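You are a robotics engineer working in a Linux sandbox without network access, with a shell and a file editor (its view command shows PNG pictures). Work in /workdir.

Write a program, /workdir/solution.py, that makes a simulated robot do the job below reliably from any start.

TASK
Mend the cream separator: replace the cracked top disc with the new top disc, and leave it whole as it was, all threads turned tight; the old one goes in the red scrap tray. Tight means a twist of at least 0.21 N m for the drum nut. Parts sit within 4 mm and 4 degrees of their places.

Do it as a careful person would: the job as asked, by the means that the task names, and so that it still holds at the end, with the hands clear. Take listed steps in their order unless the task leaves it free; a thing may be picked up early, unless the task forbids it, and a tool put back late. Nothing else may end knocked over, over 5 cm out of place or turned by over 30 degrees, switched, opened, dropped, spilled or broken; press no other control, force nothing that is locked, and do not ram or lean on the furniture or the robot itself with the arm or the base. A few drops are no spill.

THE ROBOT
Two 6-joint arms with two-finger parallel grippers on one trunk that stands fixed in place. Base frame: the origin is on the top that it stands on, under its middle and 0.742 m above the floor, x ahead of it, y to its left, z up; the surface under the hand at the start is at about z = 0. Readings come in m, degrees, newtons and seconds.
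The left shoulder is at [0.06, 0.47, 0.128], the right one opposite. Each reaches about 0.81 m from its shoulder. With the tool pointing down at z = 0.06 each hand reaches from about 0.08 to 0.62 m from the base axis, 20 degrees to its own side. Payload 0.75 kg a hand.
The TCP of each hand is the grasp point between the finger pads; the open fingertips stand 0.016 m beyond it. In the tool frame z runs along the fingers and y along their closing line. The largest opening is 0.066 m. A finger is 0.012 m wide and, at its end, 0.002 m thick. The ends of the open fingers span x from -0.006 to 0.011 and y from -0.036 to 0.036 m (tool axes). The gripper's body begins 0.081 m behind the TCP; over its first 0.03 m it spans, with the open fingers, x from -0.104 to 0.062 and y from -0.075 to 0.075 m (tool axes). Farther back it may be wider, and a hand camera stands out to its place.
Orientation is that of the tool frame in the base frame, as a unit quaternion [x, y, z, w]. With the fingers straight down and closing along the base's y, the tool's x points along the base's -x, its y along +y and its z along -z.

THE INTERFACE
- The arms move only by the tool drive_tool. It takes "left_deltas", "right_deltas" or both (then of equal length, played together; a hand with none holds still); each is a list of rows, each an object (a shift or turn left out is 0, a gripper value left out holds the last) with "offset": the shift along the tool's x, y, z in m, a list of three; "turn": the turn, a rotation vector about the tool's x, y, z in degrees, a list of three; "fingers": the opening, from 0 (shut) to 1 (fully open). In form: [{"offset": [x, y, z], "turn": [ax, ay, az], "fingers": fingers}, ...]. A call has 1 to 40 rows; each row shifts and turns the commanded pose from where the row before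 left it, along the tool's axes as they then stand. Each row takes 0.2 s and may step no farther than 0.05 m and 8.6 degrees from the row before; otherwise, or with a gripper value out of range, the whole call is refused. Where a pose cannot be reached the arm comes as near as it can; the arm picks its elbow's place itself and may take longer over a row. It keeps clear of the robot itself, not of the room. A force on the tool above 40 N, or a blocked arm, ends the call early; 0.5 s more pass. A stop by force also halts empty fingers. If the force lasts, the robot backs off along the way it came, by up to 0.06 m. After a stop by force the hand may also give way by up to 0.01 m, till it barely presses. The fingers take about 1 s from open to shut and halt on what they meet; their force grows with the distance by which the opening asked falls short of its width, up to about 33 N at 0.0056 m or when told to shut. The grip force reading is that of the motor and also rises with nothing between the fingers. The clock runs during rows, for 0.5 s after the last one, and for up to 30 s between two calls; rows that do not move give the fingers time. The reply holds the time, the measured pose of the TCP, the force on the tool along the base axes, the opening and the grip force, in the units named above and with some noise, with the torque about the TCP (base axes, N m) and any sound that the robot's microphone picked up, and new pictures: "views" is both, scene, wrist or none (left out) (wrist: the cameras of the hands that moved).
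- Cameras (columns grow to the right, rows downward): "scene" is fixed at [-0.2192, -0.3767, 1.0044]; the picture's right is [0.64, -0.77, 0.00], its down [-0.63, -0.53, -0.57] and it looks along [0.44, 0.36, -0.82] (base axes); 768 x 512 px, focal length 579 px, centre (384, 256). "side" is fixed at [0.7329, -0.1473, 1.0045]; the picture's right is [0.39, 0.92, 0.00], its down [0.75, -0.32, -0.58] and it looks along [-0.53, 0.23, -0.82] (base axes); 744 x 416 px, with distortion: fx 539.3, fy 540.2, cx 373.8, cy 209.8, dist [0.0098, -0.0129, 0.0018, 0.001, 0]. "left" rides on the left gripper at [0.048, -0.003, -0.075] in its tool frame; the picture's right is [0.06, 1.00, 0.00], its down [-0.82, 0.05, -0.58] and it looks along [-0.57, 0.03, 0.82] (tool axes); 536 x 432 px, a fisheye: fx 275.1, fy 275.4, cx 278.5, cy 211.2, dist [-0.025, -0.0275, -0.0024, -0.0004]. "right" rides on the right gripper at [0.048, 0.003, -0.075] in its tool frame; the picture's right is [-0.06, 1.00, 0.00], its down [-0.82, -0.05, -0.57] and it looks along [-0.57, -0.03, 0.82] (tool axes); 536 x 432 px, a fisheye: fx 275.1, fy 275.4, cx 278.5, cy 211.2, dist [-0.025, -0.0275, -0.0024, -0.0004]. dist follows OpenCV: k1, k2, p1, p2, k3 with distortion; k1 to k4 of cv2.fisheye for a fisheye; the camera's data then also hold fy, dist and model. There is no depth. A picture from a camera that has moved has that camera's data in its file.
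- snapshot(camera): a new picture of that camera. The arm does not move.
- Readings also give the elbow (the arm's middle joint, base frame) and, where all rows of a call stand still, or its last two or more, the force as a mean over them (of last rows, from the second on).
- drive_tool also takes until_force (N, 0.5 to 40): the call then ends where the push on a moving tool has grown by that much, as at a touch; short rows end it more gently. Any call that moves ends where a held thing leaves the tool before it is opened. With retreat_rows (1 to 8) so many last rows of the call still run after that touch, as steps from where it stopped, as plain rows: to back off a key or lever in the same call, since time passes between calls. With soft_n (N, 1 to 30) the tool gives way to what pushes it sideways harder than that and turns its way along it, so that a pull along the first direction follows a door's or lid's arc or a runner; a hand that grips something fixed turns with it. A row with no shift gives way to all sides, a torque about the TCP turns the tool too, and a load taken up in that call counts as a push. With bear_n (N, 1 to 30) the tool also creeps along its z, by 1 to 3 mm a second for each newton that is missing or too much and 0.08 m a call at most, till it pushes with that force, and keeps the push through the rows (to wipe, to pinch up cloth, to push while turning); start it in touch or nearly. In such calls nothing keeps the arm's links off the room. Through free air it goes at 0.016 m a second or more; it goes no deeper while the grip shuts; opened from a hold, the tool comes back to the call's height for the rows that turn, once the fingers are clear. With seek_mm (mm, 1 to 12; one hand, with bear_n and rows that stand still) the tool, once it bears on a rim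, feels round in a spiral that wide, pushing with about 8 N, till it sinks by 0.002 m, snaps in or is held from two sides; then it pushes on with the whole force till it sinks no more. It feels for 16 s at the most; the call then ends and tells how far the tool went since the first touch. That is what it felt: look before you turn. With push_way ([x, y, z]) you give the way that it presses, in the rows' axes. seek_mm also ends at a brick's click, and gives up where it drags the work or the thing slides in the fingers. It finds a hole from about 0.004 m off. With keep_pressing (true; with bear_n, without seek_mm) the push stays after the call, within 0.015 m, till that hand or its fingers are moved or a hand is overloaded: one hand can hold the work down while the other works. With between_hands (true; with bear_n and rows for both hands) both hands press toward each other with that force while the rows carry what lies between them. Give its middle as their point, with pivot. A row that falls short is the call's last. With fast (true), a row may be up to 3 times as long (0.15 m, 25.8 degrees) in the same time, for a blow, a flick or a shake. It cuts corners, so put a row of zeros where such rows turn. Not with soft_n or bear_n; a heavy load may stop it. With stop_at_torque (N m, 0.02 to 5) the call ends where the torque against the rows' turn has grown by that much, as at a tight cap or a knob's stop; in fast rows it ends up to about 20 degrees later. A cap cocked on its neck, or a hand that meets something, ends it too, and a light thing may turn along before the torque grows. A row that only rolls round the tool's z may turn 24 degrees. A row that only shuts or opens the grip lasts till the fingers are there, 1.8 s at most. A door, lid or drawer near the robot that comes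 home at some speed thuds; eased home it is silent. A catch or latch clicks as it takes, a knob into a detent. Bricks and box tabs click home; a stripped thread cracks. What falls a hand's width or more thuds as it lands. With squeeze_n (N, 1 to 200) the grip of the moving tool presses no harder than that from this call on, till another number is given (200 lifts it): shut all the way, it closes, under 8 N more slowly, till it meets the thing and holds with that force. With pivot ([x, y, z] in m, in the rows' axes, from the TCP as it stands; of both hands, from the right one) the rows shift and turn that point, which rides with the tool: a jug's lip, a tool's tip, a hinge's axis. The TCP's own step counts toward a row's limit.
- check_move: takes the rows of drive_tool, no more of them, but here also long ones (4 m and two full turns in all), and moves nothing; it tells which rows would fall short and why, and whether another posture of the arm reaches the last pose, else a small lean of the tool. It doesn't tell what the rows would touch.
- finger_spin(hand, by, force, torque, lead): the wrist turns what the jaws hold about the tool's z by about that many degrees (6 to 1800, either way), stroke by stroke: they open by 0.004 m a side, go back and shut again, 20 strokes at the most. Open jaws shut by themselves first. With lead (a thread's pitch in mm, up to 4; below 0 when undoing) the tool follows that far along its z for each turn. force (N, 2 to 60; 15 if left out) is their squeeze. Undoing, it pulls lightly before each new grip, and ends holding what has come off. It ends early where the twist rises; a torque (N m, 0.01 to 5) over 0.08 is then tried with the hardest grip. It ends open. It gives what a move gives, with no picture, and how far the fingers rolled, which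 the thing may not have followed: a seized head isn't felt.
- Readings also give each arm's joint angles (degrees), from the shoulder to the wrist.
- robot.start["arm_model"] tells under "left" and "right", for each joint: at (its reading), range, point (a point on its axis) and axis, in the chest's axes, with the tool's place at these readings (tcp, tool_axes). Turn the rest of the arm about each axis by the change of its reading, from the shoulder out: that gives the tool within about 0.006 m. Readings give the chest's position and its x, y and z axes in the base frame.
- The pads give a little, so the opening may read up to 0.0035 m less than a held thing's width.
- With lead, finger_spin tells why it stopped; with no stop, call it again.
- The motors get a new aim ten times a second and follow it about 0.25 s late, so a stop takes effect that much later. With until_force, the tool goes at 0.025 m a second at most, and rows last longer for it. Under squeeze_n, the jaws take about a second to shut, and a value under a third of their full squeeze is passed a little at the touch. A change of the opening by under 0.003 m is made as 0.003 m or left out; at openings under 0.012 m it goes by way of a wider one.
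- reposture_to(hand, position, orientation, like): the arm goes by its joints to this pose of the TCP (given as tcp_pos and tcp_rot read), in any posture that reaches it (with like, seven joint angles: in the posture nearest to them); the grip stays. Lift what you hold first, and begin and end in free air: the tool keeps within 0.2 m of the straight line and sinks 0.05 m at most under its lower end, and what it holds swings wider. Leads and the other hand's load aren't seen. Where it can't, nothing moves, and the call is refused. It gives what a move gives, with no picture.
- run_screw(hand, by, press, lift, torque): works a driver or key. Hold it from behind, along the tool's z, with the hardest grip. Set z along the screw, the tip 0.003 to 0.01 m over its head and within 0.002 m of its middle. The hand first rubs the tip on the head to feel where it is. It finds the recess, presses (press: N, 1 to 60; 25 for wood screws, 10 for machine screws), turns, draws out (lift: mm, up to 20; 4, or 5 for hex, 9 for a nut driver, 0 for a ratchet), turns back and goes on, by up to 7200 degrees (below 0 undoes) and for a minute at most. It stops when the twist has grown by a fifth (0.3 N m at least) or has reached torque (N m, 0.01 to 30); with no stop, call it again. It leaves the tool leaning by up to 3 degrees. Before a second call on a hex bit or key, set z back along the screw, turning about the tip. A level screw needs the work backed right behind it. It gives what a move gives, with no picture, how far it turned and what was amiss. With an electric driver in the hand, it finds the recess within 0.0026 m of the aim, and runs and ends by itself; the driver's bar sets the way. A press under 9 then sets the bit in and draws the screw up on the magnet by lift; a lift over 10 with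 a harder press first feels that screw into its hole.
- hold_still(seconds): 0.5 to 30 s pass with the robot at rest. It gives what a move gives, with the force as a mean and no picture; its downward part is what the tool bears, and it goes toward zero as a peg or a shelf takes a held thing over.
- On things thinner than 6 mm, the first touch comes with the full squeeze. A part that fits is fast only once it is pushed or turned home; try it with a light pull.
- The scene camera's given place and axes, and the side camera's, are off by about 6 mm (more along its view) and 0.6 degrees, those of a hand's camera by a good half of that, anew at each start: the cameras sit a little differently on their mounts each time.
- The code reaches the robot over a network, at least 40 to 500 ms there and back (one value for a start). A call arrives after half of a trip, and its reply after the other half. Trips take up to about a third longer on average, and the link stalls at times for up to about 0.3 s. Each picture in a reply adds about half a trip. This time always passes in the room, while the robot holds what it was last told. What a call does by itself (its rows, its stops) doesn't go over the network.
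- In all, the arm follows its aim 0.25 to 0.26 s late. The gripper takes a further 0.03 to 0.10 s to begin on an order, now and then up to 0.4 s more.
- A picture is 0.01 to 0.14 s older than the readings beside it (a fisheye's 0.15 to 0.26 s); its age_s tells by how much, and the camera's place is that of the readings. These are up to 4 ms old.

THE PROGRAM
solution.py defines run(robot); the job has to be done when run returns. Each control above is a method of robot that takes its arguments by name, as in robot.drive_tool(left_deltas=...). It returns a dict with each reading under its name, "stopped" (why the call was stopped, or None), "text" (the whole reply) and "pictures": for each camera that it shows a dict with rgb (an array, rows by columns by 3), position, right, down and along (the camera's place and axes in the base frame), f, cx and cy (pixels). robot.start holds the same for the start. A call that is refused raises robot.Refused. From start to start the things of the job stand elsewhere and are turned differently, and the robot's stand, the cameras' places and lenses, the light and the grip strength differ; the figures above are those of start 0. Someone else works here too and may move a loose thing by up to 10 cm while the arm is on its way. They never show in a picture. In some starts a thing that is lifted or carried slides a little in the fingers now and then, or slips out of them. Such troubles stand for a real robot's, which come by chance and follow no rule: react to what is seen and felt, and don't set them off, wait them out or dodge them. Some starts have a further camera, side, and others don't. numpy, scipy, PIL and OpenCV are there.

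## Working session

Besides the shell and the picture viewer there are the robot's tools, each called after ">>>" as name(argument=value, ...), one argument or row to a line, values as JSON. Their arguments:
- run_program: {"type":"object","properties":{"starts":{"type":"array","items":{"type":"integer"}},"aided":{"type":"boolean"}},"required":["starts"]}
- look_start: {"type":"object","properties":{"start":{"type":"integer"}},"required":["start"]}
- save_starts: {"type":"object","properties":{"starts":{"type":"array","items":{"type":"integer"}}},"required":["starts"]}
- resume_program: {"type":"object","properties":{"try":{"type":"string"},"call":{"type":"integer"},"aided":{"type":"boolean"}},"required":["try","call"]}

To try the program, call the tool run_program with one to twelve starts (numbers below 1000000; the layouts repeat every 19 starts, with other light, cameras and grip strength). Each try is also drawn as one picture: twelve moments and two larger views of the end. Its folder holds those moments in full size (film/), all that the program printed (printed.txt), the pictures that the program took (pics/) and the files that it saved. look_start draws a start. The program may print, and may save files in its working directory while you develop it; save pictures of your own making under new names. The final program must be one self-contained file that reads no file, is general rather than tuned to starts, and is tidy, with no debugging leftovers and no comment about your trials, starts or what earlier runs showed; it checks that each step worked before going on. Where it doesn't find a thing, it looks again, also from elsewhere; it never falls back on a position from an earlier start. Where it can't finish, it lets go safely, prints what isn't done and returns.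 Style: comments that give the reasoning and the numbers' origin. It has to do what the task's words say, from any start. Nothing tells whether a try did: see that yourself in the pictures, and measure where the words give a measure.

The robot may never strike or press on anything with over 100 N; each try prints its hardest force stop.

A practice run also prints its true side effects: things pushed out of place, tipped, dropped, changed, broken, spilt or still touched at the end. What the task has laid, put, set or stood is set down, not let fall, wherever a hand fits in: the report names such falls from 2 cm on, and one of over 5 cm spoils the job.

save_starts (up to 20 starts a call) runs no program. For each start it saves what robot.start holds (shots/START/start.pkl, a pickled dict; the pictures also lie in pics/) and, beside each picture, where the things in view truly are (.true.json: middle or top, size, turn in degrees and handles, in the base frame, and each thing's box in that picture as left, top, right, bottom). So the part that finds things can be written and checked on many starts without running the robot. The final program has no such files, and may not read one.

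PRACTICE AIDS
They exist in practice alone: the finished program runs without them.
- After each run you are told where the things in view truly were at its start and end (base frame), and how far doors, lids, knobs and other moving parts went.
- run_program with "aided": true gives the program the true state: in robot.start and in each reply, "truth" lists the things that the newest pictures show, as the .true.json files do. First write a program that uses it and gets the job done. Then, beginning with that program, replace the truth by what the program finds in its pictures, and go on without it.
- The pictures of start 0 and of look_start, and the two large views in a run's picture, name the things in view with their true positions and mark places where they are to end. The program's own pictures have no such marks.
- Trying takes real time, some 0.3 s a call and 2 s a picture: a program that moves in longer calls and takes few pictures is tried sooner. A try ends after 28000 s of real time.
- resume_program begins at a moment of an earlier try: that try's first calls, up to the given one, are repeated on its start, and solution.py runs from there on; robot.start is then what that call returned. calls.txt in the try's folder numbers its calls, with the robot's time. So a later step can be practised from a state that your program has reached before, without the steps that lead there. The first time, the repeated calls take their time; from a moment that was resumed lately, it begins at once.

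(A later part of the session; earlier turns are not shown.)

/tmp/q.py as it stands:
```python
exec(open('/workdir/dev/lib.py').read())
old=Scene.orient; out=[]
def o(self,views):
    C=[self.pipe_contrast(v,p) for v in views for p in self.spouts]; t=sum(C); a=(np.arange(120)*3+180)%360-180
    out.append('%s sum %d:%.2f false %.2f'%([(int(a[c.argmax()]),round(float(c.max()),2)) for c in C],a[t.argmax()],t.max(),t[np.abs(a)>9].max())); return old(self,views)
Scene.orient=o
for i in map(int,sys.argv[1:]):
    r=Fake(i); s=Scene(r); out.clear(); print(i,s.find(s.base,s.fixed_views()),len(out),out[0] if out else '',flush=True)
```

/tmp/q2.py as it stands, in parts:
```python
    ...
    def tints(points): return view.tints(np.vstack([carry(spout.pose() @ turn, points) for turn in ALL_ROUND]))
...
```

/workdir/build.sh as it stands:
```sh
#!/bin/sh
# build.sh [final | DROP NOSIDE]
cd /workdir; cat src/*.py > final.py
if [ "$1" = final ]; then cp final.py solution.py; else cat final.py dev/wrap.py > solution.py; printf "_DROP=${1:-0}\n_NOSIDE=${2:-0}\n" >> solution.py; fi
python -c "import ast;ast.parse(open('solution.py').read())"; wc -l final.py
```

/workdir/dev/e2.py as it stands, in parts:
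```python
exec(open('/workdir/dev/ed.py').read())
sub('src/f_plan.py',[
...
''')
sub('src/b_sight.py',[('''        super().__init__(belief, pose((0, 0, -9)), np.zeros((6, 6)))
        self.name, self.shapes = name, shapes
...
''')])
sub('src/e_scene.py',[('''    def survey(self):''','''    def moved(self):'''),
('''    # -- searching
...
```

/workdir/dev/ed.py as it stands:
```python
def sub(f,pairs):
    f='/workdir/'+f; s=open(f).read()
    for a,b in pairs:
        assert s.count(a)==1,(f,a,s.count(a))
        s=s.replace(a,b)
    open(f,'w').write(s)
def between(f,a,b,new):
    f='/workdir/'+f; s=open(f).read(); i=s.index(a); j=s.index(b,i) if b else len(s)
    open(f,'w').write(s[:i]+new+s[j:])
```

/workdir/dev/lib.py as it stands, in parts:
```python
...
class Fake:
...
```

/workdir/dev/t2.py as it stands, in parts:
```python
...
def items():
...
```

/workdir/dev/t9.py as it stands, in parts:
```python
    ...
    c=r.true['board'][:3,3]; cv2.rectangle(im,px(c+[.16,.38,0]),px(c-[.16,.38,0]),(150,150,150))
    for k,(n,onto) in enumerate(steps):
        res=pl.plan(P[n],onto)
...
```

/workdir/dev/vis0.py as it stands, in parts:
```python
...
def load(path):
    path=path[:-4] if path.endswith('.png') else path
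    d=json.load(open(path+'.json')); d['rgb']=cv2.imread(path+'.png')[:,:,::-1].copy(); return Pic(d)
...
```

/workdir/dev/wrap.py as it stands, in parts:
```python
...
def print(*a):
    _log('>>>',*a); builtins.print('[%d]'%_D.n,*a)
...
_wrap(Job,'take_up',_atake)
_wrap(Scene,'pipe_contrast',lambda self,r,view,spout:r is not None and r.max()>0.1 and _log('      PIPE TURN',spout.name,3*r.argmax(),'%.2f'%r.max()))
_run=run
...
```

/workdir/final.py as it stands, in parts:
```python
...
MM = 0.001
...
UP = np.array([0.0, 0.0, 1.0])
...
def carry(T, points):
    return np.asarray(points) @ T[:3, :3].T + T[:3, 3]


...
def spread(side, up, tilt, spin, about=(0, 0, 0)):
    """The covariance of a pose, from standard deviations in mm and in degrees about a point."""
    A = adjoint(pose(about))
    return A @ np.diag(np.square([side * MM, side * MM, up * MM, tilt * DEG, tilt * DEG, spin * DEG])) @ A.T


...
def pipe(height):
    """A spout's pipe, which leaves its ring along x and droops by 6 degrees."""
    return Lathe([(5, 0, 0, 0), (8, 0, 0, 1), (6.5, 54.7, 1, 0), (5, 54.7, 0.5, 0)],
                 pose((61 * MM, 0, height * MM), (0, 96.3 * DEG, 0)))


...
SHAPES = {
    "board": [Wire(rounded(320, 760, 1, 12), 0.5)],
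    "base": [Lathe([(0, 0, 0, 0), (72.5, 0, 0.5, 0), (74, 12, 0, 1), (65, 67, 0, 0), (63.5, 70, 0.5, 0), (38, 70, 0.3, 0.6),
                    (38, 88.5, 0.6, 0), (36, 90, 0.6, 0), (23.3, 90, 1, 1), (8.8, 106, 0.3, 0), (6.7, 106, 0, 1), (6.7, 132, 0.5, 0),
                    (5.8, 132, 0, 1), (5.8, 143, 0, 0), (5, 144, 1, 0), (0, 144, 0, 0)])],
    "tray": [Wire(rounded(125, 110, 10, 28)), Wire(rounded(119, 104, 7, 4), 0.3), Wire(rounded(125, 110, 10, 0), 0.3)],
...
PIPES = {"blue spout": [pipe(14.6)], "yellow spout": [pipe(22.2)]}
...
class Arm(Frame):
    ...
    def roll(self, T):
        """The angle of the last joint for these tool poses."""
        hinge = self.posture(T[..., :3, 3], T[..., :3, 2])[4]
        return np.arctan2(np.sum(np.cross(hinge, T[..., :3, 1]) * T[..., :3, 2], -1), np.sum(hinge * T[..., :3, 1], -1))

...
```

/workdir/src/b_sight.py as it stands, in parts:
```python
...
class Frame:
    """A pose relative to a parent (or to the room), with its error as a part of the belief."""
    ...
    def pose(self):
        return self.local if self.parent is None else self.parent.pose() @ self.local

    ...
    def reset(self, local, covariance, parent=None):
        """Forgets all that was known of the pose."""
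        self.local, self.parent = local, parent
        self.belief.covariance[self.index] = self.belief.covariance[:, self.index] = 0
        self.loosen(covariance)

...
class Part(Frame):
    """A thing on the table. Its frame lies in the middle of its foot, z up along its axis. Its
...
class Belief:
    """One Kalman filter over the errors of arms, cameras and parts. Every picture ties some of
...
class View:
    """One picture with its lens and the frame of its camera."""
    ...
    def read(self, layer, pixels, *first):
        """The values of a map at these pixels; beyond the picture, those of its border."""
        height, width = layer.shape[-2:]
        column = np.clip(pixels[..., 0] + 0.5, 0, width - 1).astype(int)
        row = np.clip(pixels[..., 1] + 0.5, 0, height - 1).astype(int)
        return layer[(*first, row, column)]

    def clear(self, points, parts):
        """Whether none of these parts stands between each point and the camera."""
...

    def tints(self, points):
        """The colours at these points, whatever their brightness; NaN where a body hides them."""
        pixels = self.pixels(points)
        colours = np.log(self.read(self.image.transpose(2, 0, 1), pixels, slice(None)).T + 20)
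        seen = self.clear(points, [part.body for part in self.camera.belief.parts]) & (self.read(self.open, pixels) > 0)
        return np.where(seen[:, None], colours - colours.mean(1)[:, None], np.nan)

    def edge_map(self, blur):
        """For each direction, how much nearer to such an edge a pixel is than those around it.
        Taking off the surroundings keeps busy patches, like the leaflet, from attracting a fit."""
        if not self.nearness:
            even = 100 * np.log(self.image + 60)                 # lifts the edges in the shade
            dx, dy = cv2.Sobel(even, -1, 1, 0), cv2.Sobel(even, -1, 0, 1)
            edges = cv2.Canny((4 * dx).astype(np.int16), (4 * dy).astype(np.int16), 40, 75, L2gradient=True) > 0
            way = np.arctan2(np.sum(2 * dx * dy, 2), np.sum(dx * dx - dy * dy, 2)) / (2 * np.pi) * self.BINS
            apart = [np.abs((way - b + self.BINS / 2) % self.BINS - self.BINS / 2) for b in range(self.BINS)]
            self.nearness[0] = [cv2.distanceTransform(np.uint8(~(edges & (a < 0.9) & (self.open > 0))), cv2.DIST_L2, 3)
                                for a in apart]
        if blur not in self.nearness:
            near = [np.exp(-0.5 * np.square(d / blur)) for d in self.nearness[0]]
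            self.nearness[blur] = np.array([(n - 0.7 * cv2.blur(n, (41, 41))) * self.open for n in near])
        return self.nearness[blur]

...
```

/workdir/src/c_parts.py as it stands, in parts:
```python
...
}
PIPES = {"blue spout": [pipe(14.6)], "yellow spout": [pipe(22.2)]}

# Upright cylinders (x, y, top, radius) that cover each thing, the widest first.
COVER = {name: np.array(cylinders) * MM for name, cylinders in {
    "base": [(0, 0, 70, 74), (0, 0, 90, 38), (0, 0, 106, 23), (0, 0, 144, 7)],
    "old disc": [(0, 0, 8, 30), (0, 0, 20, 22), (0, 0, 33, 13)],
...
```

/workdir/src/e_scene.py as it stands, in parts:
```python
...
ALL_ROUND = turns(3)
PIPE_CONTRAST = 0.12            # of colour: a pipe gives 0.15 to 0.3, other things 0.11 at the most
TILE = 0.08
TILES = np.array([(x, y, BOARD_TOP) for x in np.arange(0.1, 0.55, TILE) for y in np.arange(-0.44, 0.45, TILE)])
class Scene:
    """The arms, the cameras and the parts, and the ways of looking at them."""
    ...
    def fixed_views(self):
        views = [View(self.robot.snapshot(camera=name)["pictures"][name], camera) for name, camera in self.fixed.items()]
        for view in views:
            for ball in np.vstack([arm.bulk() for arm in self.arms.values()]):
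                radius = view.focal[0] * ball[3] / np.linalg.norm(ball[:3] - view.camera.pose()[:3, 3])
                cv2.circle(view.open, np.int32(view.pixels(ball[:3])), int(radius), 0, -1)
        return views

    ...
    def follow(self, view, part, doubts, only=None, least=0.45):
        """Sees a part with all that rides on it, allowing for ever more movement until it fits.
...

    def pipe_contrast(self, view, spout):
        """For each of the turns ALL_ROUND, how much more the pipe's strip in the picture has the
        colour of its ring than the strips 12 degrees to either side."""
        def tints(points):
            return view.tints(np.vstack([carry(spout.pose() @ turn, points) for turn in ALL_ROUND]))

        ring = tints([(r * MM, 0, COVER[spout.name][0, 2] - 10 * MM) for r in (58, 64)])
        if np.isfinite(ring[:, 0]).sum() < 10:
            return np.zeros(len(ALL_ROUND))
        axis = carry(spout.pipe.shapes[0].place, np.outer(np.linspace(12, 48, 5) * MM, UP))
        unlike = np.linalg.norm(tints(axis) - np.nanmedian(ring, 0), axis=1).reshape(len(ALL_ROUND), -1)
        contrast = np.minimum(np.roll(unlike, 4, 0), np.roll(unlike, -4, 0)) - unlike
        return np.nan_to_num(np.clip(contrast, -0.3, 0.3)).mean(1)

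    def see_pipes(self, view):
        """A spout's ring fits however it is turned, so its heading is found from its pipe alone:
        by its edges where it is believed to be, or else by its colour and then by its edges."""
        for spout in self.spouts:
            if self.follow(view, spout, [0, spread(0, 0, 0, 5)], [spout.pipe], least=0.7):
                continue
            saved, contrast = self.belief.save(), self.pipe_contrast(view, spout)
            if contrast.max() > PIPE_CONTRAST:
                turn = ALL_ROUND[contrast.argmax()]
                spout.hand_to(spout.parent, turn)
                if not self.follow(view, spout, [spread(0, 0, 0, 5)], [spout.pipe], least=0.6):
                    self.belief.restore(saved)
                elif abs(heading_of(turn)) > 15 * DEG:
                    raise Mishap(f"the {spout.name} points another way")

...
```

```bash
cd /workdir; export OMP_NUM_THREADS=1 OPENBLAS_NUM_THREADS=1; cat > /tmp/q3.py <<'E'
exec(open('/workdir/dev/lib.py').read())
H={'blue spout':np.array([-1,0,1]),'yellow spout':np.array([0,1,-1])}
out=[]
def grab(tag,view,spout):
    axis = carry(spout.pipe.shapes[0].place, np.outer(np.linspace(12, 48, 5) * MM, UP))
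    t=view.tints(np.vstack([carry(spout.pose() @ turn, axis) for turn in ALL_ROUND])).reshape(120,5,3)@H[spout.name]
    out.append((tag,spout.name,view.fisheye,t))
if sys.argv[1]=='s':
    for i in sorted(map(int,os.listdir('/workdir/shots'))):
        r=Fake(i); s=Scene(r); s.base.reset(r.true['base'],spread(.5,.3,.1,0)); V=s.fixed_views()
        for v in V: s.follow(v,s.base,[0])
        for k,v in enumerate(V):
            for p in s.spouts: grab((i,k),v,p)
else:
    for run in ('019_start16','019_start13','019_start15','019_start9'):
        for d in pickle.load(open(f'/workdir/runs/{run}/views.pkl','rb')):
            B=Belief(); P={n:Part(B,n,s,PIPES.get(n,())) for n,s in SHAPES.items()}
            for n,p in P.items(): p.local=d['parts'][n]
            v=View(d['pic'],Frame(B,d['T'],np.zeros((6,6)))); v.open=d['open']
            for n in H: grab((run,d['n']),v,P[n])
pickle.dump(out,open('/tmp/hue_%s.pkl'%sys.argv[1],'wb'))
E
(python /tmp/q3.py s & python /tmp/q3.py r; wait); cat > /tmp/q4.py <<'E'
import pickle,numpy as np,warnings
warnings.simplefilter('ignore'); np.set_printoptions(precision=2,suppress=True,linewidth=200)
a=(np.arange(120)*3+180)%360-180
for f in 'sr':
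    D=pickle.load(open(f'/tmp/hue_{f}.pkl','rb'))
    for n,floor in (('blue spout',-0.05),('yellow spout',0.55)):
        for fish in (False,True):
            R=[d for d in D if d[1]==n and d[2]==fish and not (d[0][0]=='019_start16' and d[0][1]>560 and 'y'==n[0])]
            if not R: continue
            ax=np.array([np.nanmedian(d[3][0]) for d in R]); bg=np.concatenate([d[3][np.abs(a)>20].ravel() for d in R])
            T=[];F=[]
            for d in R:
                m=np.clip((d[3]-floor)/0.3,0,1); c=np.nan_to_num(m-np.fmax(np.roll(m,4,0),np.roll(m,-4,0))).mean(1)
                if np.isfinite(d[3][0]).sum()>=3: T.append(c[np.abs(a)<=9].max())
                F.append((round(float(c[np.abs(a)>15].max()),2),d[0]))
            print(f,n,'hand' if fish else 'fixed','axis',np.nanpercentile(ax,[0,5,25,50,95]),'bg',np.nanpercentile(bg,[5,50,75,90,99]),'\n     true',np.percentile(T,[0,5,25,50]),len(T),'false',sorted(F,key=lambda x:-x[0])[:4])
E
python /tmp/q4.py
```

```text
s blue spout fixed axis [0.04 0.2  0.34 0.43 0.57] bg [-0.95 -0.46 -0.33 -0.21  0.06] 
     true [0.4  0.58 0.79 0.85] 69 false [(0.2, (21212, 0)), (0.15, (1003, 0)), (0.11, (16, 0)), (0.1, (17, 1))]
s yellow spout fixed axis [0.83 0.89 1.02 1.09 1.2 ] bg [-0.25  0.25  0.38  0.5   0.83] 
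     true [0.41 0.58 0.77 0.87] 65 false [(0.23, (123456, 1)), (0.19, (10, 1)), (0.17, (0, 0)), (0.16, (5, 0))]
r blue spout fixed axis [-0.47  0.28  0.32  0.4   0.5 ] bg [-0.84 -0.47 -0.37 -0.26 -0.01] 
     true [0.36 0.6  0.75 0.9 ] 105 false [(0.2, ('019_start16', 111)), (0.2, ('019_start16', 123)), (0.2, ('019_start16', 208)), (0.2, ('019_start16', 244))]
r blue spout hand axis [-0.6  -0.21 -0.01  0.19  0.63] bg [-0.82 -0.44 -0.31 -0.15  0.51] 
     true [0.01 0.8  1.   1.  ] 97 false [(0.45, ('019_start15', 237)), (0.44, ('019_start15', 234)), (0.41, ('019_start15', 306)), (0.4, ('019_start16', 387))]
r yellow spout fixed axis [0.5  0.7  0.87 0.99 1.15] bg [0.12 0.36 0.47 0.59 1.04] 
     true [0.22 0.26 0.75 0.82] 126 false [(0.23, ('019_start9', 272)), (0.22, ('019_start9', 260)), (0.21, ('019_start9', 74)), (0.21, ('019_start9', 239))]
r yellow spout hand axis [0.44 0.67 0.89 1.05 1.27] bg [0.17 0.34 0.45 0.57 1.2 ] 
     true [0.   0.21 0.79 1.  ] 123 false [(0.4, ('019_start16', 385)), (0.4, ('019_start13', 56)), (0.38, ('019_start9', 263)), (0.36, ('019_start9', 502))]
```

```bash
cd /workdir; cat > /tmp/ed5.py <<'E'
exec(open('/workdir/dev/ed.py').read())
between('src/b_sight.py','    def tints(self','    def edge_map','''    def colours(self, points):
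        """The logarithms of red, green and blue at these points; NaN where a body hides them."""
        pixels = self.pixels(points)
        seen = self.clear(points, [part.body for part in self.camera.belief.parts]) & (self.read(self.open, pixels) > 0)
        return np.where(seen, np.log(self.read(self.image.transpose(2, 0, 1), pixels, slice(None)) + 20), np.nan).T

''')
between('src/e_scene.py','    def pipe_contrast(self','    def see_pipes','''    def pipe_contrast(self, view, spout):
        """For each of the turns ALL_ROUND, how much more the pipe's strip in the picture has the
        spout's colour than the strips 12 degrees to either side."""
        axis = carry(spout.pipe.shapes[0].place, np.outer(np.linspace(12, 48, 5) * MM, UP))
        colours = view.colours(np.vstack([carry(spout.pose() @ turn, axis) for turn in ALL_ROUND]))
        mix, plain = TINTS[spout.name]
        share = np.clip((colours @ mix - plain) / 0.3, 0, 1).reshape(len(ALL_ROUND), -1)
        return np.nan_to_num(share - np.fmax(np.roll(share, 4, 0), np.roll(share, -4, 0))).mean(1)

''')
sub('src/e_scene.py',[('''PIPE_CONTRAST = 0.12            # of colour: a pipe gives 0.15 to 0.3, other things 0.11 at the most
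''','''PIPE_CONTRAST = 0.35            # a pipe in view gives 0.6 to 1, other things seldom over 0.25
''')])
sub('src/c_parts.py',[('''"yellow spout": [pipe(22.2)]}
''','''"yellow spout": [pipe(22.2)]}
# A pipe's colour: a mix of the logarithms of red, green and blue, and the value of it that wood
# and steel stay below. The pipes measure some 0.4 more.
TINTS = {"blue spout": ((-1, 0, 1), -0.05), "yellow spout": ((0, 1, -1), 0.55)}
''')])
sub('dev/wrap.py',[('r.max()>0.1 and','r.max()>0.3 and')])
E
python /tmp/ed5.py; ./build.sh; export OMP_NUM_THREADS=1 OPENBLAS_NUM_THREADS=1; sed -i 's/r=Fake(i); s=Scene(r); out.clear()/r=Fake(i); r.start["pictures"].pop("side"); s=Scene(r); out.clear()/' /tmp/q.py
(python /tmp/q.py 1003 2011 3057 4120 5555 6001 7777 8123 9042 10101 0 1 2 3 4 5 6 7 8 > /tmp/a.txt 2>&1 & python /tmp/q.py 21212 32323 43434 54545 65656 76767 87878 98989 123456 654321 9 10 11 12 13 14 15 16 17 18 > /tmp/b.txt 2>&1; wait); cat /tmp/a.txt /tmp/b.txt | awk '{print $1,$2,$(NF-2),$NF}' | tr '\n' ';'; echo; sed -i 's/for k,(n,onto) in enumerate(steps):/for k,(n,onto) in enumerate(steps):/' dev/t9.py; (python dev/t9.py 0 2 3 5 7 9 > /tmp/a.txt & python dev/t9.py 11 12 13 14 16 17 > /tmp/b.txt; wait); cat /tmp/a.txt /tmp/b.txt | cut -c1-330
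```

```text
1571 final.py
1003 True -3:1.29 0.15;2011 True 0:1.60 0.00;3057 True -3:1.64 0.11;4120 True -3:0.86 0.02;5555 True 0:1.80 0.08;6001 True -3:1.81 0.03;7777 True 0:1.78 0.00;8123 True 0:2.00 0.00;9042 True 0:1.40 0.04;10101 True 0:1.20 0.04;0 True 0:2.00 0.17;1 True 0:0.80 0.07;2 True -3:1.65 0.05;3 True 0:1.80 0.10;4 True -3:1.72 0.15;5 True -3:1.77 0.17;6 True -3:1.46 0.05;7 True 0:1.80 0.00;8 True 0:1.68 0.00;21212 True -3:0.87 0.20;32323 True 0:1.47 0.11;43434 True -3:1.50 0.04;54545 True -3:1.51 0.16;65656 True 0:1.60 0.09;76767 True 0:1.98 0.10;87878 True 0:1.43 0.05;98989 True 0:1.82 0.00;123456 True -3:1.52 0.14;654321 True -3:1.75 0.03;9 True -3:1.75 0.06;10 True -3:1.75 0.07;11 True -3:1.59 0.03;12 True 0:1.60 0.01;13 True 0:1.78 0.00;14 True 0:1.59 0.03;15 True -3:1.37 0.08;16 True 0:1.80 0.11;17 True -3:1.79 0.02;18 True 0:0.99 0.00;
0 4s bowl l -1.2 L9 r50>8 | yell r -0.8 L3 r46>16 b33 | blue l -0.7 L3 r-47>-51 b-33 | nut r 5.7 L0 r2>1 | hood r 1.1 L14 r3>-19 | old  r 1.1 L14 r20>26 | new  r 1.1 L15 r-29>-15 | hood r 1.0 L14 r1>3 | nut r 5.7 L0 r1>2 | blue l 0.3 L3 r-51>-47 b-33 | yell r 0.2 L3 r16>46 b33 | bowl l 0.3 L9 r8>50
2 3s bowl r -0.1 L9 r46>8 | yell r 4.9 L8 r-77>37 b-32 | blue l 1.9 L21 r-57>-40 b-30 | nut r 3.9 L0 r85>129 | hood r 3.0 L21 r13>35 | old  r 0.5 L7 r-6>-0 | new  r 0.6 L20 r39>10 | hood r 2.9 L21 r-28>-27 | nut r 3.3 L0 r129>85 | blue l 3.4 L21 r-40>-57 b-30 | yell r 1.8 L8 r37>-77 b-32 | bowl r 0.2 L9 r8>30
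3 3s bowl l -1.3 L9 r41>5 | yell r 2.5 L21 r55>31 b30 | blue l -0.8 L3 r-38>-36 b-33 | nut l 3.2 Lnan r5>-23 | hood l 1.1 L14 r-12>9 | old  r 4.6 L28 r0>53 | new  l 1.1 L14 r-36>-29 | hood l 1.0 L14 r9>6 | nut l 3.1 L0 r7>5 | blue l 0.1 L3 r-36>-38 b-33 | yell r 3.0 L21 r31>55 b30 | bowl l 0.2 L9 r5>41
5 3s bowl r -0.1 L9 r46>8 | yell r 9.0 L28 r-93>-20 b-29 | blue l 1.9 L21 r-57>-40 b-30 | nut r 1.4 L0 r-5>-10 | hood r 2.1 L7 r-6>1 | old  r 0.5 L7 r-6>-0 | new  r 0.5 L7 r4>-6 | hood r 0.8 L7 r1>-6 | nut r 1.4 L0 r-10>-5 | blue l 3.4 L21 r-40>-57 b-30 | yell r 7.1 L28 r-20>-93 b-29 | bowl r 0.2 L9 r8>30
7 3s bowl l -1.3 L9 r41>5 | yell r 2.0 L21 r55>37 b30 | blue l -0.8 L3 r-38>-36 b-33 | nut l 3.2 Lnan r5>-23 | hood l 1.1 L14 r-12>9 | old  r 4.6 L28 r0>46 | new  l 1.2 L14 r-50>-29 | hood l 1.0 L14 r9>6 | nut l 3.1 L0 r7>5 | blue l 0.1 L3 r-36>-38 b-33 | yell r 3.0 L21 r37>55 b30 | bowl l 0.2 L9 r5>41
9 4s bowl l -1.3 L9 r41>5 | yell r 2.0 L21 r55>37 b30 | blue l -0.8 L3 r-38>-36 b-33 | nut l 3.2 Lnan r5>-23 | hood l 1.1 L14 r-12>9 | old  r 4.6 L28 r0>46 | new  l 4.2 L28 r-1>8 | hood l 1.0 L14 r9>6 | nut l 3.1 L0 r7>5 | blue l 0.1 L3 r-36>-38 b-33 | yell r 3.0 L21 r37>55 b30 | bowl l 0.2 L9 r5>41
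11 3s bowl r -0.1 L9 r46>8 | yell r 9.0 L28 r-93>-20 b-29 | blue l 1.9 L21 r-57>-40 b-30 | nut r 1.4 L0 r-5>-7 | hood r 3.5 L14 r-24>-43 | old  r 0.5 L7 r-6>-0 | new  r 0.5 L17 r2>-6 | hood r 2.5 L14 r-43>-24 | nut r 1.4 L0 r-7>-5 | blue l 3.4 L21 r-40>-57 b-30 | yell r 7.1 L28 r-20>-93 b-29 | bowl r 0.2 L9 r8>30
12 3s bowl l -1.3 L9 r41>5 | yell r 2.0 L21 r55>37 b30 | blue l -0.8 L3 r-38>-36 b-33 | nut l 3.2 Lnan r5>-23 | hood l 1.1 L14 r-12>9 | old  r 4.6 L28 r0>46 | new  l 4.0 L28 r1>8 | hood l 1.0 L14 r9>6 | nut l 3.1 L0 r7>5 | blue l 0.1 L3 r-36>-38 b-33 | yell r 3.0 L21 r37>55 b30 | bowl l 0.2 L9 r5>41
13 3s bowl l -1.3 L9 r41>5 | yell r 2.0 L21 r55>37 b30 | blue l -0.8 L3 r-38>-36 b-33 | nut l 3.1 Lnan r5>-23 | hood l 1.1 L14 r-12>9 | old  r 4.6 L28 r0>46 | new  r 4.5 L28 r47>0 | hood l 1.0 L14 r9>6 | nut l 3.0 L0 r7>5 | blue l 0.1 L3 r-36>-38 b-33 | yell r 3.0 L21 r37>55 b30 | bowl l 0.2 L9 r5>41
14 3s bowl r -0.1 L9 r46>8 | yell r 2.7 L3 r-73>-26 b-33 | blue l 1.9 L21 r-57>-40 b-30 | nut r 3.9 L0 r85>129 | hood r 3.0 L21 r13>35 | old  r 0.5 L7 r-6>-0 | new  r 0.7 L7 r-36>-6 | hood r 2.9 L21 r-28>-27 | nut r 3.3 L0 r129>85 | blue l 3.5 L21 r-40>-57 b-30 | yell r 0.5 L3 r-26>-73 b-33 | bowl r 0.2 L9 r8>30
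16 3s bowl l -1.3 L9 r41>5 | yell r 2.0 L21 r55>37 b30 | blue l -0.8 L3 r-38>-36 b-33 | nut l 3.1 Lnan r5>-23 | hood l 1.1 L14 r-12>9 | old  r 4.6 L28 r0>46 | new  r 4.5 L28 r49>0 | hood l 1.0 L14 r9>6 | nut l 3.0 L0 r7>5 | blue l 0.1 L3 r-36>-38 b-33 | yell r 3.0 L21 r37>55 b30 | bowl l 0.2 L9 r5>41
17 5s bowl l -1.3 L9 r41>5 | yell r 2.0 L21 r55>37 b30 | blue l -0.8 L3 r-38>-36 b-33 | nut l 3.2 Lnan r5>-23 | hood l 1.1 L14 r-12>9 | old  r 4.6 L28 r0>46 | new  r 4.5 L28 r-46>0 | hood l 1.0 L14 r9>6 | nut l 3.1 L0 r7>5 | blue l 0.1 L3 r-36>-38 b-33 | yell r 3.0 L21 r37>55 b30 | bowl l 0.2 L9 r5>41/workdir/dev/t9.py:15: RuntimeWarning: invalid value encountered in arccos
  out.append('%s %s %.1f L%.0f r%.0f>%.0f'%(n[:4],arm.side[0],cost,np.degrees(np.arccos(-T0[2,2])),arm.roll(T0)/DEG,arm.roll(T1)/DEG)+(' b%.0f'%(np.degrees(np.arctan2(g[1,3],g[0,3]))) if 'spout' in n else ''))
/workdir/dev/t9.py:15: RuntimeWarning: invalid value encountered in arccos
  out.append('%s %s %.1f L%.0f r%.0f>%.0f'%(n[:4],arm.side[0],cost,np.degrees(np.arccos(-T0[2,2])),arm.roll(T0)/DEG,arm.roll(T1)/DEG)+(' b%.0f'%(np.degrees(np.arctan2(g[1,3],g[0,3]))) if 'spout' in n else ''))
```

>>> run_program(
  starts=[1003,2011,3057,5555,7777,8123,10101,21212,32323,65656,87878,123456],
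  aided=true,
)

```text
start 1003: the program ran to its end; ended at 911 s after 610 calls; force stops 0; side effects: none; picture: runs/023_start1003/film.png
truly, at the start (base frame, m): new top disc middle [0.232, -0.192, 0.029], turned -169.0 degrees; skim milk spout middle [0.346, -0.031, 0.102], turned 110.0 degrees; cream spout middle [0.346, -0.079, 0.139], turned -110.0 degrees; milk bowl middle [0.355, -0.055, 0.193], turned -90.0 degrees; scrap top [0.27, -0.35, 0.016], turned -90.0 degrees; red scrap tray middle [0.27, -0.35, 0.026], turned -90.0 degrees; separator base middle [0.355, -0.055, 0.084], turned -90.0 degrees
truly, at the end (base frame, m): drum hood middle [0.354, -0.055, 0.123], turned -120.0 degrees; skim milk spout middle [0.346, -0.03, 0.102], turned 110.0 degrees; cream spout middle [0.346, -0.079, 0.139], turned -110.0 degrees; milk bowl middle [0.355, -0.054, 0.193], turned -89.0 degrees; drum nut middle [0.355, -0.055, 0.15], turned -98.0 degrees; cracked top disc middle [0.271, -0.35, 0.033], turned -122.0 degrees; scrap top [0.27, -0.35, 0.016], turned -90.0 degrees; red scrap tray middle [0.27, -0.35, 0.026], turned -90.0 degrees
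[372] The hood is held up 15 mm above its place.
[610] The separator is mended.
calls 610 clock 910.5 real 1750 cpu 93

start 2011: the program ran to its end; ended at 919 s after 609 calls; force stops 0; side effects: none; picture: runs/023_start2011/film.png
truly, at the start (base frame, m): new top disc middle [0.204, -0.11, 0.029], turned 123.0 degrees; skim milk spout middle [0.346, 0.069, 0.102], turned 110.0 degrees; cream spout middle [0.346, 0.021, 0.139], turned -110.0 degrees; milk bowl middle [0.355, 0.045, 0.193], turned -90.0 degrees; scrap top [0.27, -0.25, 0.016], turned -90.0 degrees; red scrap tray middle [0.27, -0.25, 0.026], turned -90.0 degrees; separator leaflet middle [0.625, 0.265, 0.133], turned -90.0 degrees
truly, at the end (base frame, m): skim milk spout middle [0.346, 0.068, 0.102], turned 110.0 degrees; cream spout middle [0.347, 0.018, 0.139], turned -110.0 degrees; milk bowl middle [0.355, 0.044, 0.193], turned -90.0 degrees; cracked top disc middle [0.272, -0.248, 0.033], turned -92.0 degrees; scrap top [0.27, -0.25, 0.016], turned -90.0 degrees; red scrap tray middle [0.27, -0.25, 0.026], turned -90.0 degrees; separator leaflet middle [0.625, 0.265, 0.133], turned -90.0 degrees
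[609] The separator is mended.
calls 609 clock 919.3 real 1804 cpu 92

start 3057: the program ran to its end; ended at 883 s after 609 calls; force stops 0; side effects: none; picture: runs/023_start3057/film.png
truly, at the start (base frame, m): new top disc middle [0.253, -0.141, 0.029], turned 93.0 degrees; skim milk spout middle [0.346, 0.069, 0.102], turned 110.0 degrees; cream spout middle [0.346, 0.021, 0.139], turned -110.0 degrees; milk bowl middle [0.355, 0.045, 0.193], turned -90.0 degrees; scrap top [0.27, -0.25, 0.016], turned -90.0 degrees; red scrap tray middle [0.27, -0.25, 0.026], turned -90.0 degrees
truly, at the end (base frame, m): skim milk spout middle [0.346, 0.069, 0.102], turned 110.0 degrees; cream spout middle [0.348, 0.019, 0.139], turned -109.0 degrees; milk bowl middle [0.355, 0.044, 0.193], turned -90.0 degrees; cracked top disc middle [0.271, -0.249, 0.033], turned -122.0 degrees; scrap top [0.27, -0.25, 0.016], turned -90.0 degrees; red scrap tray middle [0.27, -0.25, 0.026], turned -90.0 degrees; separator leaflet middle [0.627, 0.26, 0.133], turned -90.0 degrees
[609] The separator is mended.
calls 609 clock 882.6 real 1789 cpu 92

start 5555: the program ran to its end; ended at 904 s after 613 calls; force stops 0; side effects: none; picture: runs/023_start5555/film.png
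truly, at the start (base frame, m): new top disc middle [0.229, 0.048, 0.029], turned 121.0 degrees; skim milk spout middle [0.346, 0.069, 0.102], turned 110.0 degrees; cream spout middle [0.346, 0.021, 0.139], turned -110.0 degrees; milk bowl middle [0.355, 0.045, 0.193], turned -90.0 degrees; scrap top [0.27, -0.25, 0.016], turned -90.0 degrees; red scrap tray middle [0.27, -0.25, 0.026], turned -90.0 degrees; separator leaflet middle [0.627, 0.283, 0.133], turned -89.0 degrees
truly, at the end (base frame, m): skim milk spout middle [0.346, 0.069, 0.102], turned 110.0 degrees; cream spout middle [0.348, 0.02, 0.139], turned -109.0 degrees; milk bowl middle [0.356, 0.044, 0.193], turned -91.0 degrees; cracked top disc middle [0.27, -0.248, 0.033], turned -94.0 degrees; scrap top [0.27, -0.25, 0.016], turned -90.0 degrees; red scrap tray middle [0.27, -0.25, 0.026], turned -90.0 degrees; separator leaflet middle [0.627, 0.283, 0.133], turned -89.0 degrees
[613] The separator is mended.
calls 613 clock 903.6 real 1826 cpu 97

start 7777: the program ran to its end; ended at 850 s after 583 calls; force stops 0; side effects: none; picture: runs/023_start7777/film.png
truly, at the start (base frame, m): new top disc middle [0.214, -0.145, 0.029], turned 161.0 degrees; skim milk spout middle [0.346, -0.031, 0.102], turned 110.0 degrees; cream spout middle [0.346, -0.079, 0.139], turned -110.0 degrees; milk bowl middle [0.355, -0.055, 0.193], turned -90.0 degrees; scrap top [0.27, -0.35, 0.016], turned -90.0 degrees; red scrap tray middle [0.27, -0.35, 0.026], turned -90.0 degrees; separator base middle [0.355, -0.055, 0.084], turned -90.0 degrees
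truly, at the end (base frame, m): drum hood middle [0.355, -0.055, 0.123], turned -120.0 degrees; skim milk spout middle [0.348, -0.031, 0.102], turned 109.0 degrees; cream spout middle [0.347, -0.079, 0.139], turned -110.0 degrees; milk bowl middle [0.355, -0.055, 0.193], turned -90.0 degrees; drum nut middle [0.355, -0.055, 0.15], turned -92.0 degrees; cracked top disc middle [0.271, -0.35, 0.033], turned -122.0 degrees; scrap top [0.27, -0.35, 0.016], turned -90.0 degrees; red scrap tray middle [0.27, -0.35, 0.026], turned -90.0 degrees
[583] The separator is mended.
calls 583 clock 849.5 real 1671 cpu 90

start 8123: the program ran to its end; ended at 1014 s after 574 calls; force stops 0; side effects: none; picture: runs/023_start8123/film.png
truly, at the start (base frame, m): new top disc middle [0.176, -0.189, 0.024], turned -19.0 degrees; skim milk spout middle [0.346, -0.031, 0.102], turned 110.0 degrees; cream spout middle [0.346, -0.079, 0.139], turned -110.0 degrees; milk bowl middle [0.355, -0.055, 0.193], turned -90.0 degrees; scrap top [0.316, -0.266, 0.016], turned -24.0 degrees; red scrap tray middle [0.316, -0.266, 0.026], turned -24.0 degrees; separator base middle [0.355, -0.055, 0.084], turned -90.0 degrees
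truly, at the end (base frame, m): skim milk spout middle [0.345, -0.032, 0.102], turned 110.0 degrees; cream spout middle [0.347, -0.083, 0.139], turned -110.0 degrees; milk bowl middle [0.357, -0.059, 0.193], turned -104.0 degrees; cracked top disc middle [0.318, -0.266, 0.033], turned -115.0 degrees; scrap top [0.316, -0.266, 0.016], turned -25.0 degrees; red scrap tray middle [0.316, -0.266, 0.026], turned -25.0 degrees
[574] The separator is mended.
calls 574 clock 1014.1 real 1969 cpu 93

start 10101: the program ran to its end; ended at 1072 s after 719 calls; force stops 0; side effects: none; picture: runs/023_start10101/film.png
truly, at the start (base frame, m): new top disc middle [0.228, -0.093, 0.029], turned -164.0 degrees; skim milk spout middle [0.346, 0.069, 0.102], turned 110.0 degrees; cream spout middle [0.346, 0.021, 0.139], turned -110.0 degrees; milk bowl middle [0.355, 0.045, 0.193], turned -90.0 degrees; scrap top [0.27, -0.25, 0.016], turned -90.0 degrees; red scrap tray middle [0.27, -0.25, 0.026], turned -90.0 degrees; separator leaflet middle [0.63, 0.321, 0.133], turned -91.0 degrees
truly, at the end (base frame, m): skim milk spout middle [0.346, 0.069, 0.102], turned 110.0 degrees; cream spout middle [0.348, 0.019, 0.139], turned -109.0 degrees; milk bowl middle [0.358, 0.043, 0.193], turned -90.0 degrees; cracked top disc middle [0.272, -0.249, 0.033], turned -124.0 degrees; scrap top [0.27, -0.25, 0.016], turned -90.0 degrees; red scrap tray middle [0.27, -0.25, 0.026], turned -90.0 degrees; separator leaflet middle [0.63, 0.321, 0.133], turned -91.0 degrees
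[311] The new disc is held up 21 mm above its place.
[343] The new disc is held up 20 mm above its place.
[361] The new disc is held up 21 mm above its place.
[365] The new disc is held up 21 mm above its place.
[369] The new disc is held up 20 mm above its place.
[374] The new disc is held up 26 mm above its place.
[395] The new disc is held up 28 mm above its place.
[611] Looking again, since the blue spout has slipped out of the fingers.
[719] The separator is mended.
calls 719 clock 1071.7 real 2107 cpu 103

start 21212: the program ran to its end; ended at 1016 s after 730 calls; force stops 0; side effects: none; picture: runs/023_start21212/film.png
truly, at the start (base frame, m): new top disc middle [0.177, -0.13, 0.024], turned 25.0 degrees; skim milk spout middle [0.346, 0.069, 0.102], turned 110.0 degrees; cream spout middle [0.346, 0.021, 0.139], turned -110.0 degrees; milk bowl middle [0.355, 0.045, 0.193], turned -90.0 degrees; scrap top [0.27, -0.25, 0.016], turned -90.0 degrees; red scrap tray middle [0.27, -0.25, 0.026], turned -90.0 degrees
truly, at the end (base frame, m): skim milk spout middle [0.346, 0.069, 0.102], turned 110.0 degrees; cream spout middle [0.347, 0.019, 0.139], turned -110.0 degrees; milk bowl middle [0.356, 0.044, 0.193], turned -92.0 degrees; cracked top disc middle [0.271, -0.25, 0.033], turned -90.0 degrees; scrap top [0.27, -0.25, 0.016], turned -90.0 degrees; red scrap tray middle [0.27, -0.25, 0.026], turned -90.0 degrees
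[227] Looking again, since the hood has slipped out of the fingers.
[322] Looking again, since the new disc doesn't show where it was.
[385] Looking again, since the hood has slipped out of the fingers.
[444] Looking again, since the nut has slipped out of the fingers.
[689] Looking again, since the bowl has slipped out of the fingers.
[730] The separator is mended.
calls 730 clock 1016.3 real 1975 cpu 117

start 32323: the program ran to its end; ended at 1001 s after 653 calls; force stops 0; side effects: none; picture: runs/023_start32323/film.png
truly, at the start (base frame, m): new top disc middle [0.19, -0.142, 0.029], turned 28.0 degrees; skim milk spout middle [0.296, 0.02, 0.102], turned 110.0 degrees; cream spout middle [0.296, -0.029, 0.139], turned -110.0 degrees; milk bowl middle [0.305, -0.005, 0.193], turned -90.0 degrees; scrap top [0.22, -0.3, 0.016], turned -90.0 degrees; red scrap tray middle [0.22, -0.3, 0.026], turned -90.0 degrees; separator base middle [0.305, -0.005, 0.084], turned -90.0 degrees; separator leaflet middle [0.585, 0.237, 0.133], turned -91.0 degrees; separator board middle [0.305, -0.005, 0.006], turned -90.0 degrees
truly, at the end (base frame, m): skim milk spout middle [0.299, 0.019, 0.102], turned 105.0 degrees; cream spout middle [0.298, -0.033, 0.139], turned -107.0 degrees; milk bowl middle [0.306, -0.01, 0.193], turned -109.0 degrees; cracked top disc middle [0.223, -0.3, 0.033], turned -128.0 degrees; scrap top [0.22, -0.3, 0.016], turned -90.0 degrees; red scrap tray middle [0.22, -0.3, 0.026], turned -90.0 degrees; separator leaflet middle [0.585, 0.237, 0.133], turned -91.0 degrees
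[26] Looking again, since the base doesn't show where it was.
[37] Looking again, since the fingers are held up above the bowl.
[112] Looking again, since the base doesn't show where it was.
[653] The separator is mended.
calls 653 clock 1000.5 real 1876 cpu 111

start 65656: the program ran to its end; ended at 903 s after 640 calls; force stops 0; side effects: none; picture: runs/023_start65656/film.png
truly, at the start (base frame, m): new top disc middle [0.18, -0.174, 0.024], turned -36.0 degrees; skim milk spout middle [0.346, -0.031, 0.102], turned 110.0 degrees; cream spout middle [0.346, -0.079, 0.139], turned -110.0 degrees; milk bowl middle [0.355, -0.055, 0.193], turned -90.0 degrees; scrap top [0.27, -0.35, 0.016], turned -90.0 degrees; red scrap tray middle [0.27, -0.35, 0.026], turned -90.0 degrees; separator base middle [0.355, -0.055, 0.084], turned -90.0 degrees; separator board middle [0.355, -0.055, 0.006], turned -90.0 degrees
truly, at the end (base frame, m): drum hood middle [0.355, -0.054, 0.123], turned -105.0 degrees; skim milk spout middle [0.345, -0.031, 0.102], turned 110.0 degrees; cream spout middle [0.346, -0.079, 0.139], turned -110.0 degrees; milk bowl middle [0.356, -0.054, 0.193], turned -78.0 degrees; drum nut middle [0.355, -0.055, 0.15], turned -127.0 degrees; cracked top disc middle [0.272, -0.351, 0.033], turned -122.0 degrees; scrap top [0.27, -0.35, 0.016], turned -90.0 degrees; red scrap tray middle [0.27, -0.35, 0.026], turned -90.0 degrees; separator base middle [0.355, -0.055, 0.084], turned -90.0 degrees
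[367] The hood is held up 15 mm above its place.
[372] The hood is held up 17 mm above its place.
[377] The hood is held up 14 mm above its place.
[640] The separator is mended.
calls 640 clock 902.6 real 1790 cpu 89

start 87878: the program ran to its end; ended at 1039 s after 647 calls; force stops 0; side effects: none; picture: runs/023_start87878/film.png
truly, at the start (base frame, m): new top disc middle [0.216, -0.004, 0.029], turned 62.0 degrees; skim milk spout middle [0.346, 0.069, 0.102], turned 110.0 degrees; cream spout middle [0.346, 0.021, 0.139], turned -110.0 degrees; milk bowl middle [0.355, 0.045, 0.193], turned -90.0 degrees; scrap top [0.3, -0.183, 0.016], turned -107.0 degrees; red scrap tray middle [0.3, -0.183, 0.026], turned -107.0 degrees; separator leaflet middle [0.625, 0.265, 0.133], turned -90.0 degrees
truly, at the end (base frame, m): skim milk spout middle [0.347, 0.071, 0.102], turned 110.0 degrees; cream spout middle [0.346, 0.022, 0.139], turned -109.0 degrees; milk bowl middle [0.355, 0.045, 0.193], turned -91.0 degrees; cracked top disc middle [0.299, -0.183, 0.033], turned -124.0 degrees; scrap top [0.3, -0.183, 0.016], turned -107.0 degrees; red scrap tray middle [0.3, -0.183, 0.026], turned -107.0 degrees; separator leaflet middle [0.625, 0.265, 0.133], turned -90.0 degrees
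[518] Looking again, since the blue spout has slipped out of the fingers.
[647] The separator is mended.
calls 647 clock 1039.3 real 2017 cpu 101

start 123456: the program ran to its end; ended at 972 s after 630 calls; force stops 0; side effects: none; picture: runs/023_start123456/film.png
truly, at the start (base frame, m): new top disc middle [0.25, -0.122, 0.029], turned 87.0 degrees; skim milk spout middle [0.346, 0.069, 0.102], turned 110.0 degrees; cream spout middle [0.346, 0.021, 0.139], turned -110.0 degrees; milk bowl middle [0.355, 0.045, 0.193], turned -90.0 degrees; scrap top [0.27, -0.25, 0.016], turned -90.0 degrees; red scrap tray middle [0.27, -0.25, 0.026], turned -90.0 degrees; separator leaflet middle [0.634, 0.274, 0.133], turned -90.0 degrees
truly, at the end (base frame, m): skim milk spout middle [0.346, 0.07, 0.102], turned 110.0 degrees; cream spout middle [0.347, 0.021, 0.139], turned -109.0 degrees; milk bowl middle [0.354, 0.046, 0.193], turned -91.0 degrees; cracked top disc middle [0.272, -0.248, 0.033], turned -97.0 degrees; scrap top [0.27, -0.25, 0.016], turned -90.0 degrees; red scrap tray middle [0.27, -0.25, 0.026], turned -90.0 degrees; separator leaflet middle [0.634, 0.274, 0.133], turned -90.0 degrees
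[381] The hood is held up 15 mm above its place.
[630] The separator is mended.
calls 630 clock 971.5 real 1902 cpu 92
```

```bash
cd /workdir; ls; wc -l src/*.py; cat build.sh; cat dev/lg.sh; ls runs | tail -15
```

```text
build.sh
dev
final.py
pics
runs
shots
solution.py
src
src_015
src_016
src_019
start0
v
  173 src/a_geometry.py
  304 src/b_sight.py
   70 src/c_parts.py
  218 src/d_arm.py
  249 src/e_scene.py
  115 src/f_plan.py
  442 src/g_job.py
 1571 total
#!/bin/sh
# build.sh [final | DROP NOSIDE]
cd /workdir; cat src/*.py > final.py
if [ "$1" = final ]; then cp final.py solution.py; else cat final.py dev/wrap.py > solution.py; printf "_DROP=${1:-0}\n_NOSIDE=${2:-0}\n" >> solution.py; fi
python -c "import ast;ast.parse(open('solution.py').read())"; wc -l final.py
#!/bin/sh
# lg.sh run from to : log lines between two call numbers
awk -v a=$2 -v b=$3 '{ if ($1 ~ /^[0-9]+$/) n=$1; else if ($1=="==") n=$2; if (n>=a && n<=b) print }' /workdir/runs/$1/log.txt | sed -E 's/ T \[[^]]*\]//; s/  +/ /g' | cut -c1-${4:-230}
019_start9
020_start9
021_start9
023_start1003
023_start10101
023_start123456
023_start2011
023_start21212
023_start3057
023_start32323
023_start5555
023_start65656
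023_start7777
023_start8123
023_start87878
```

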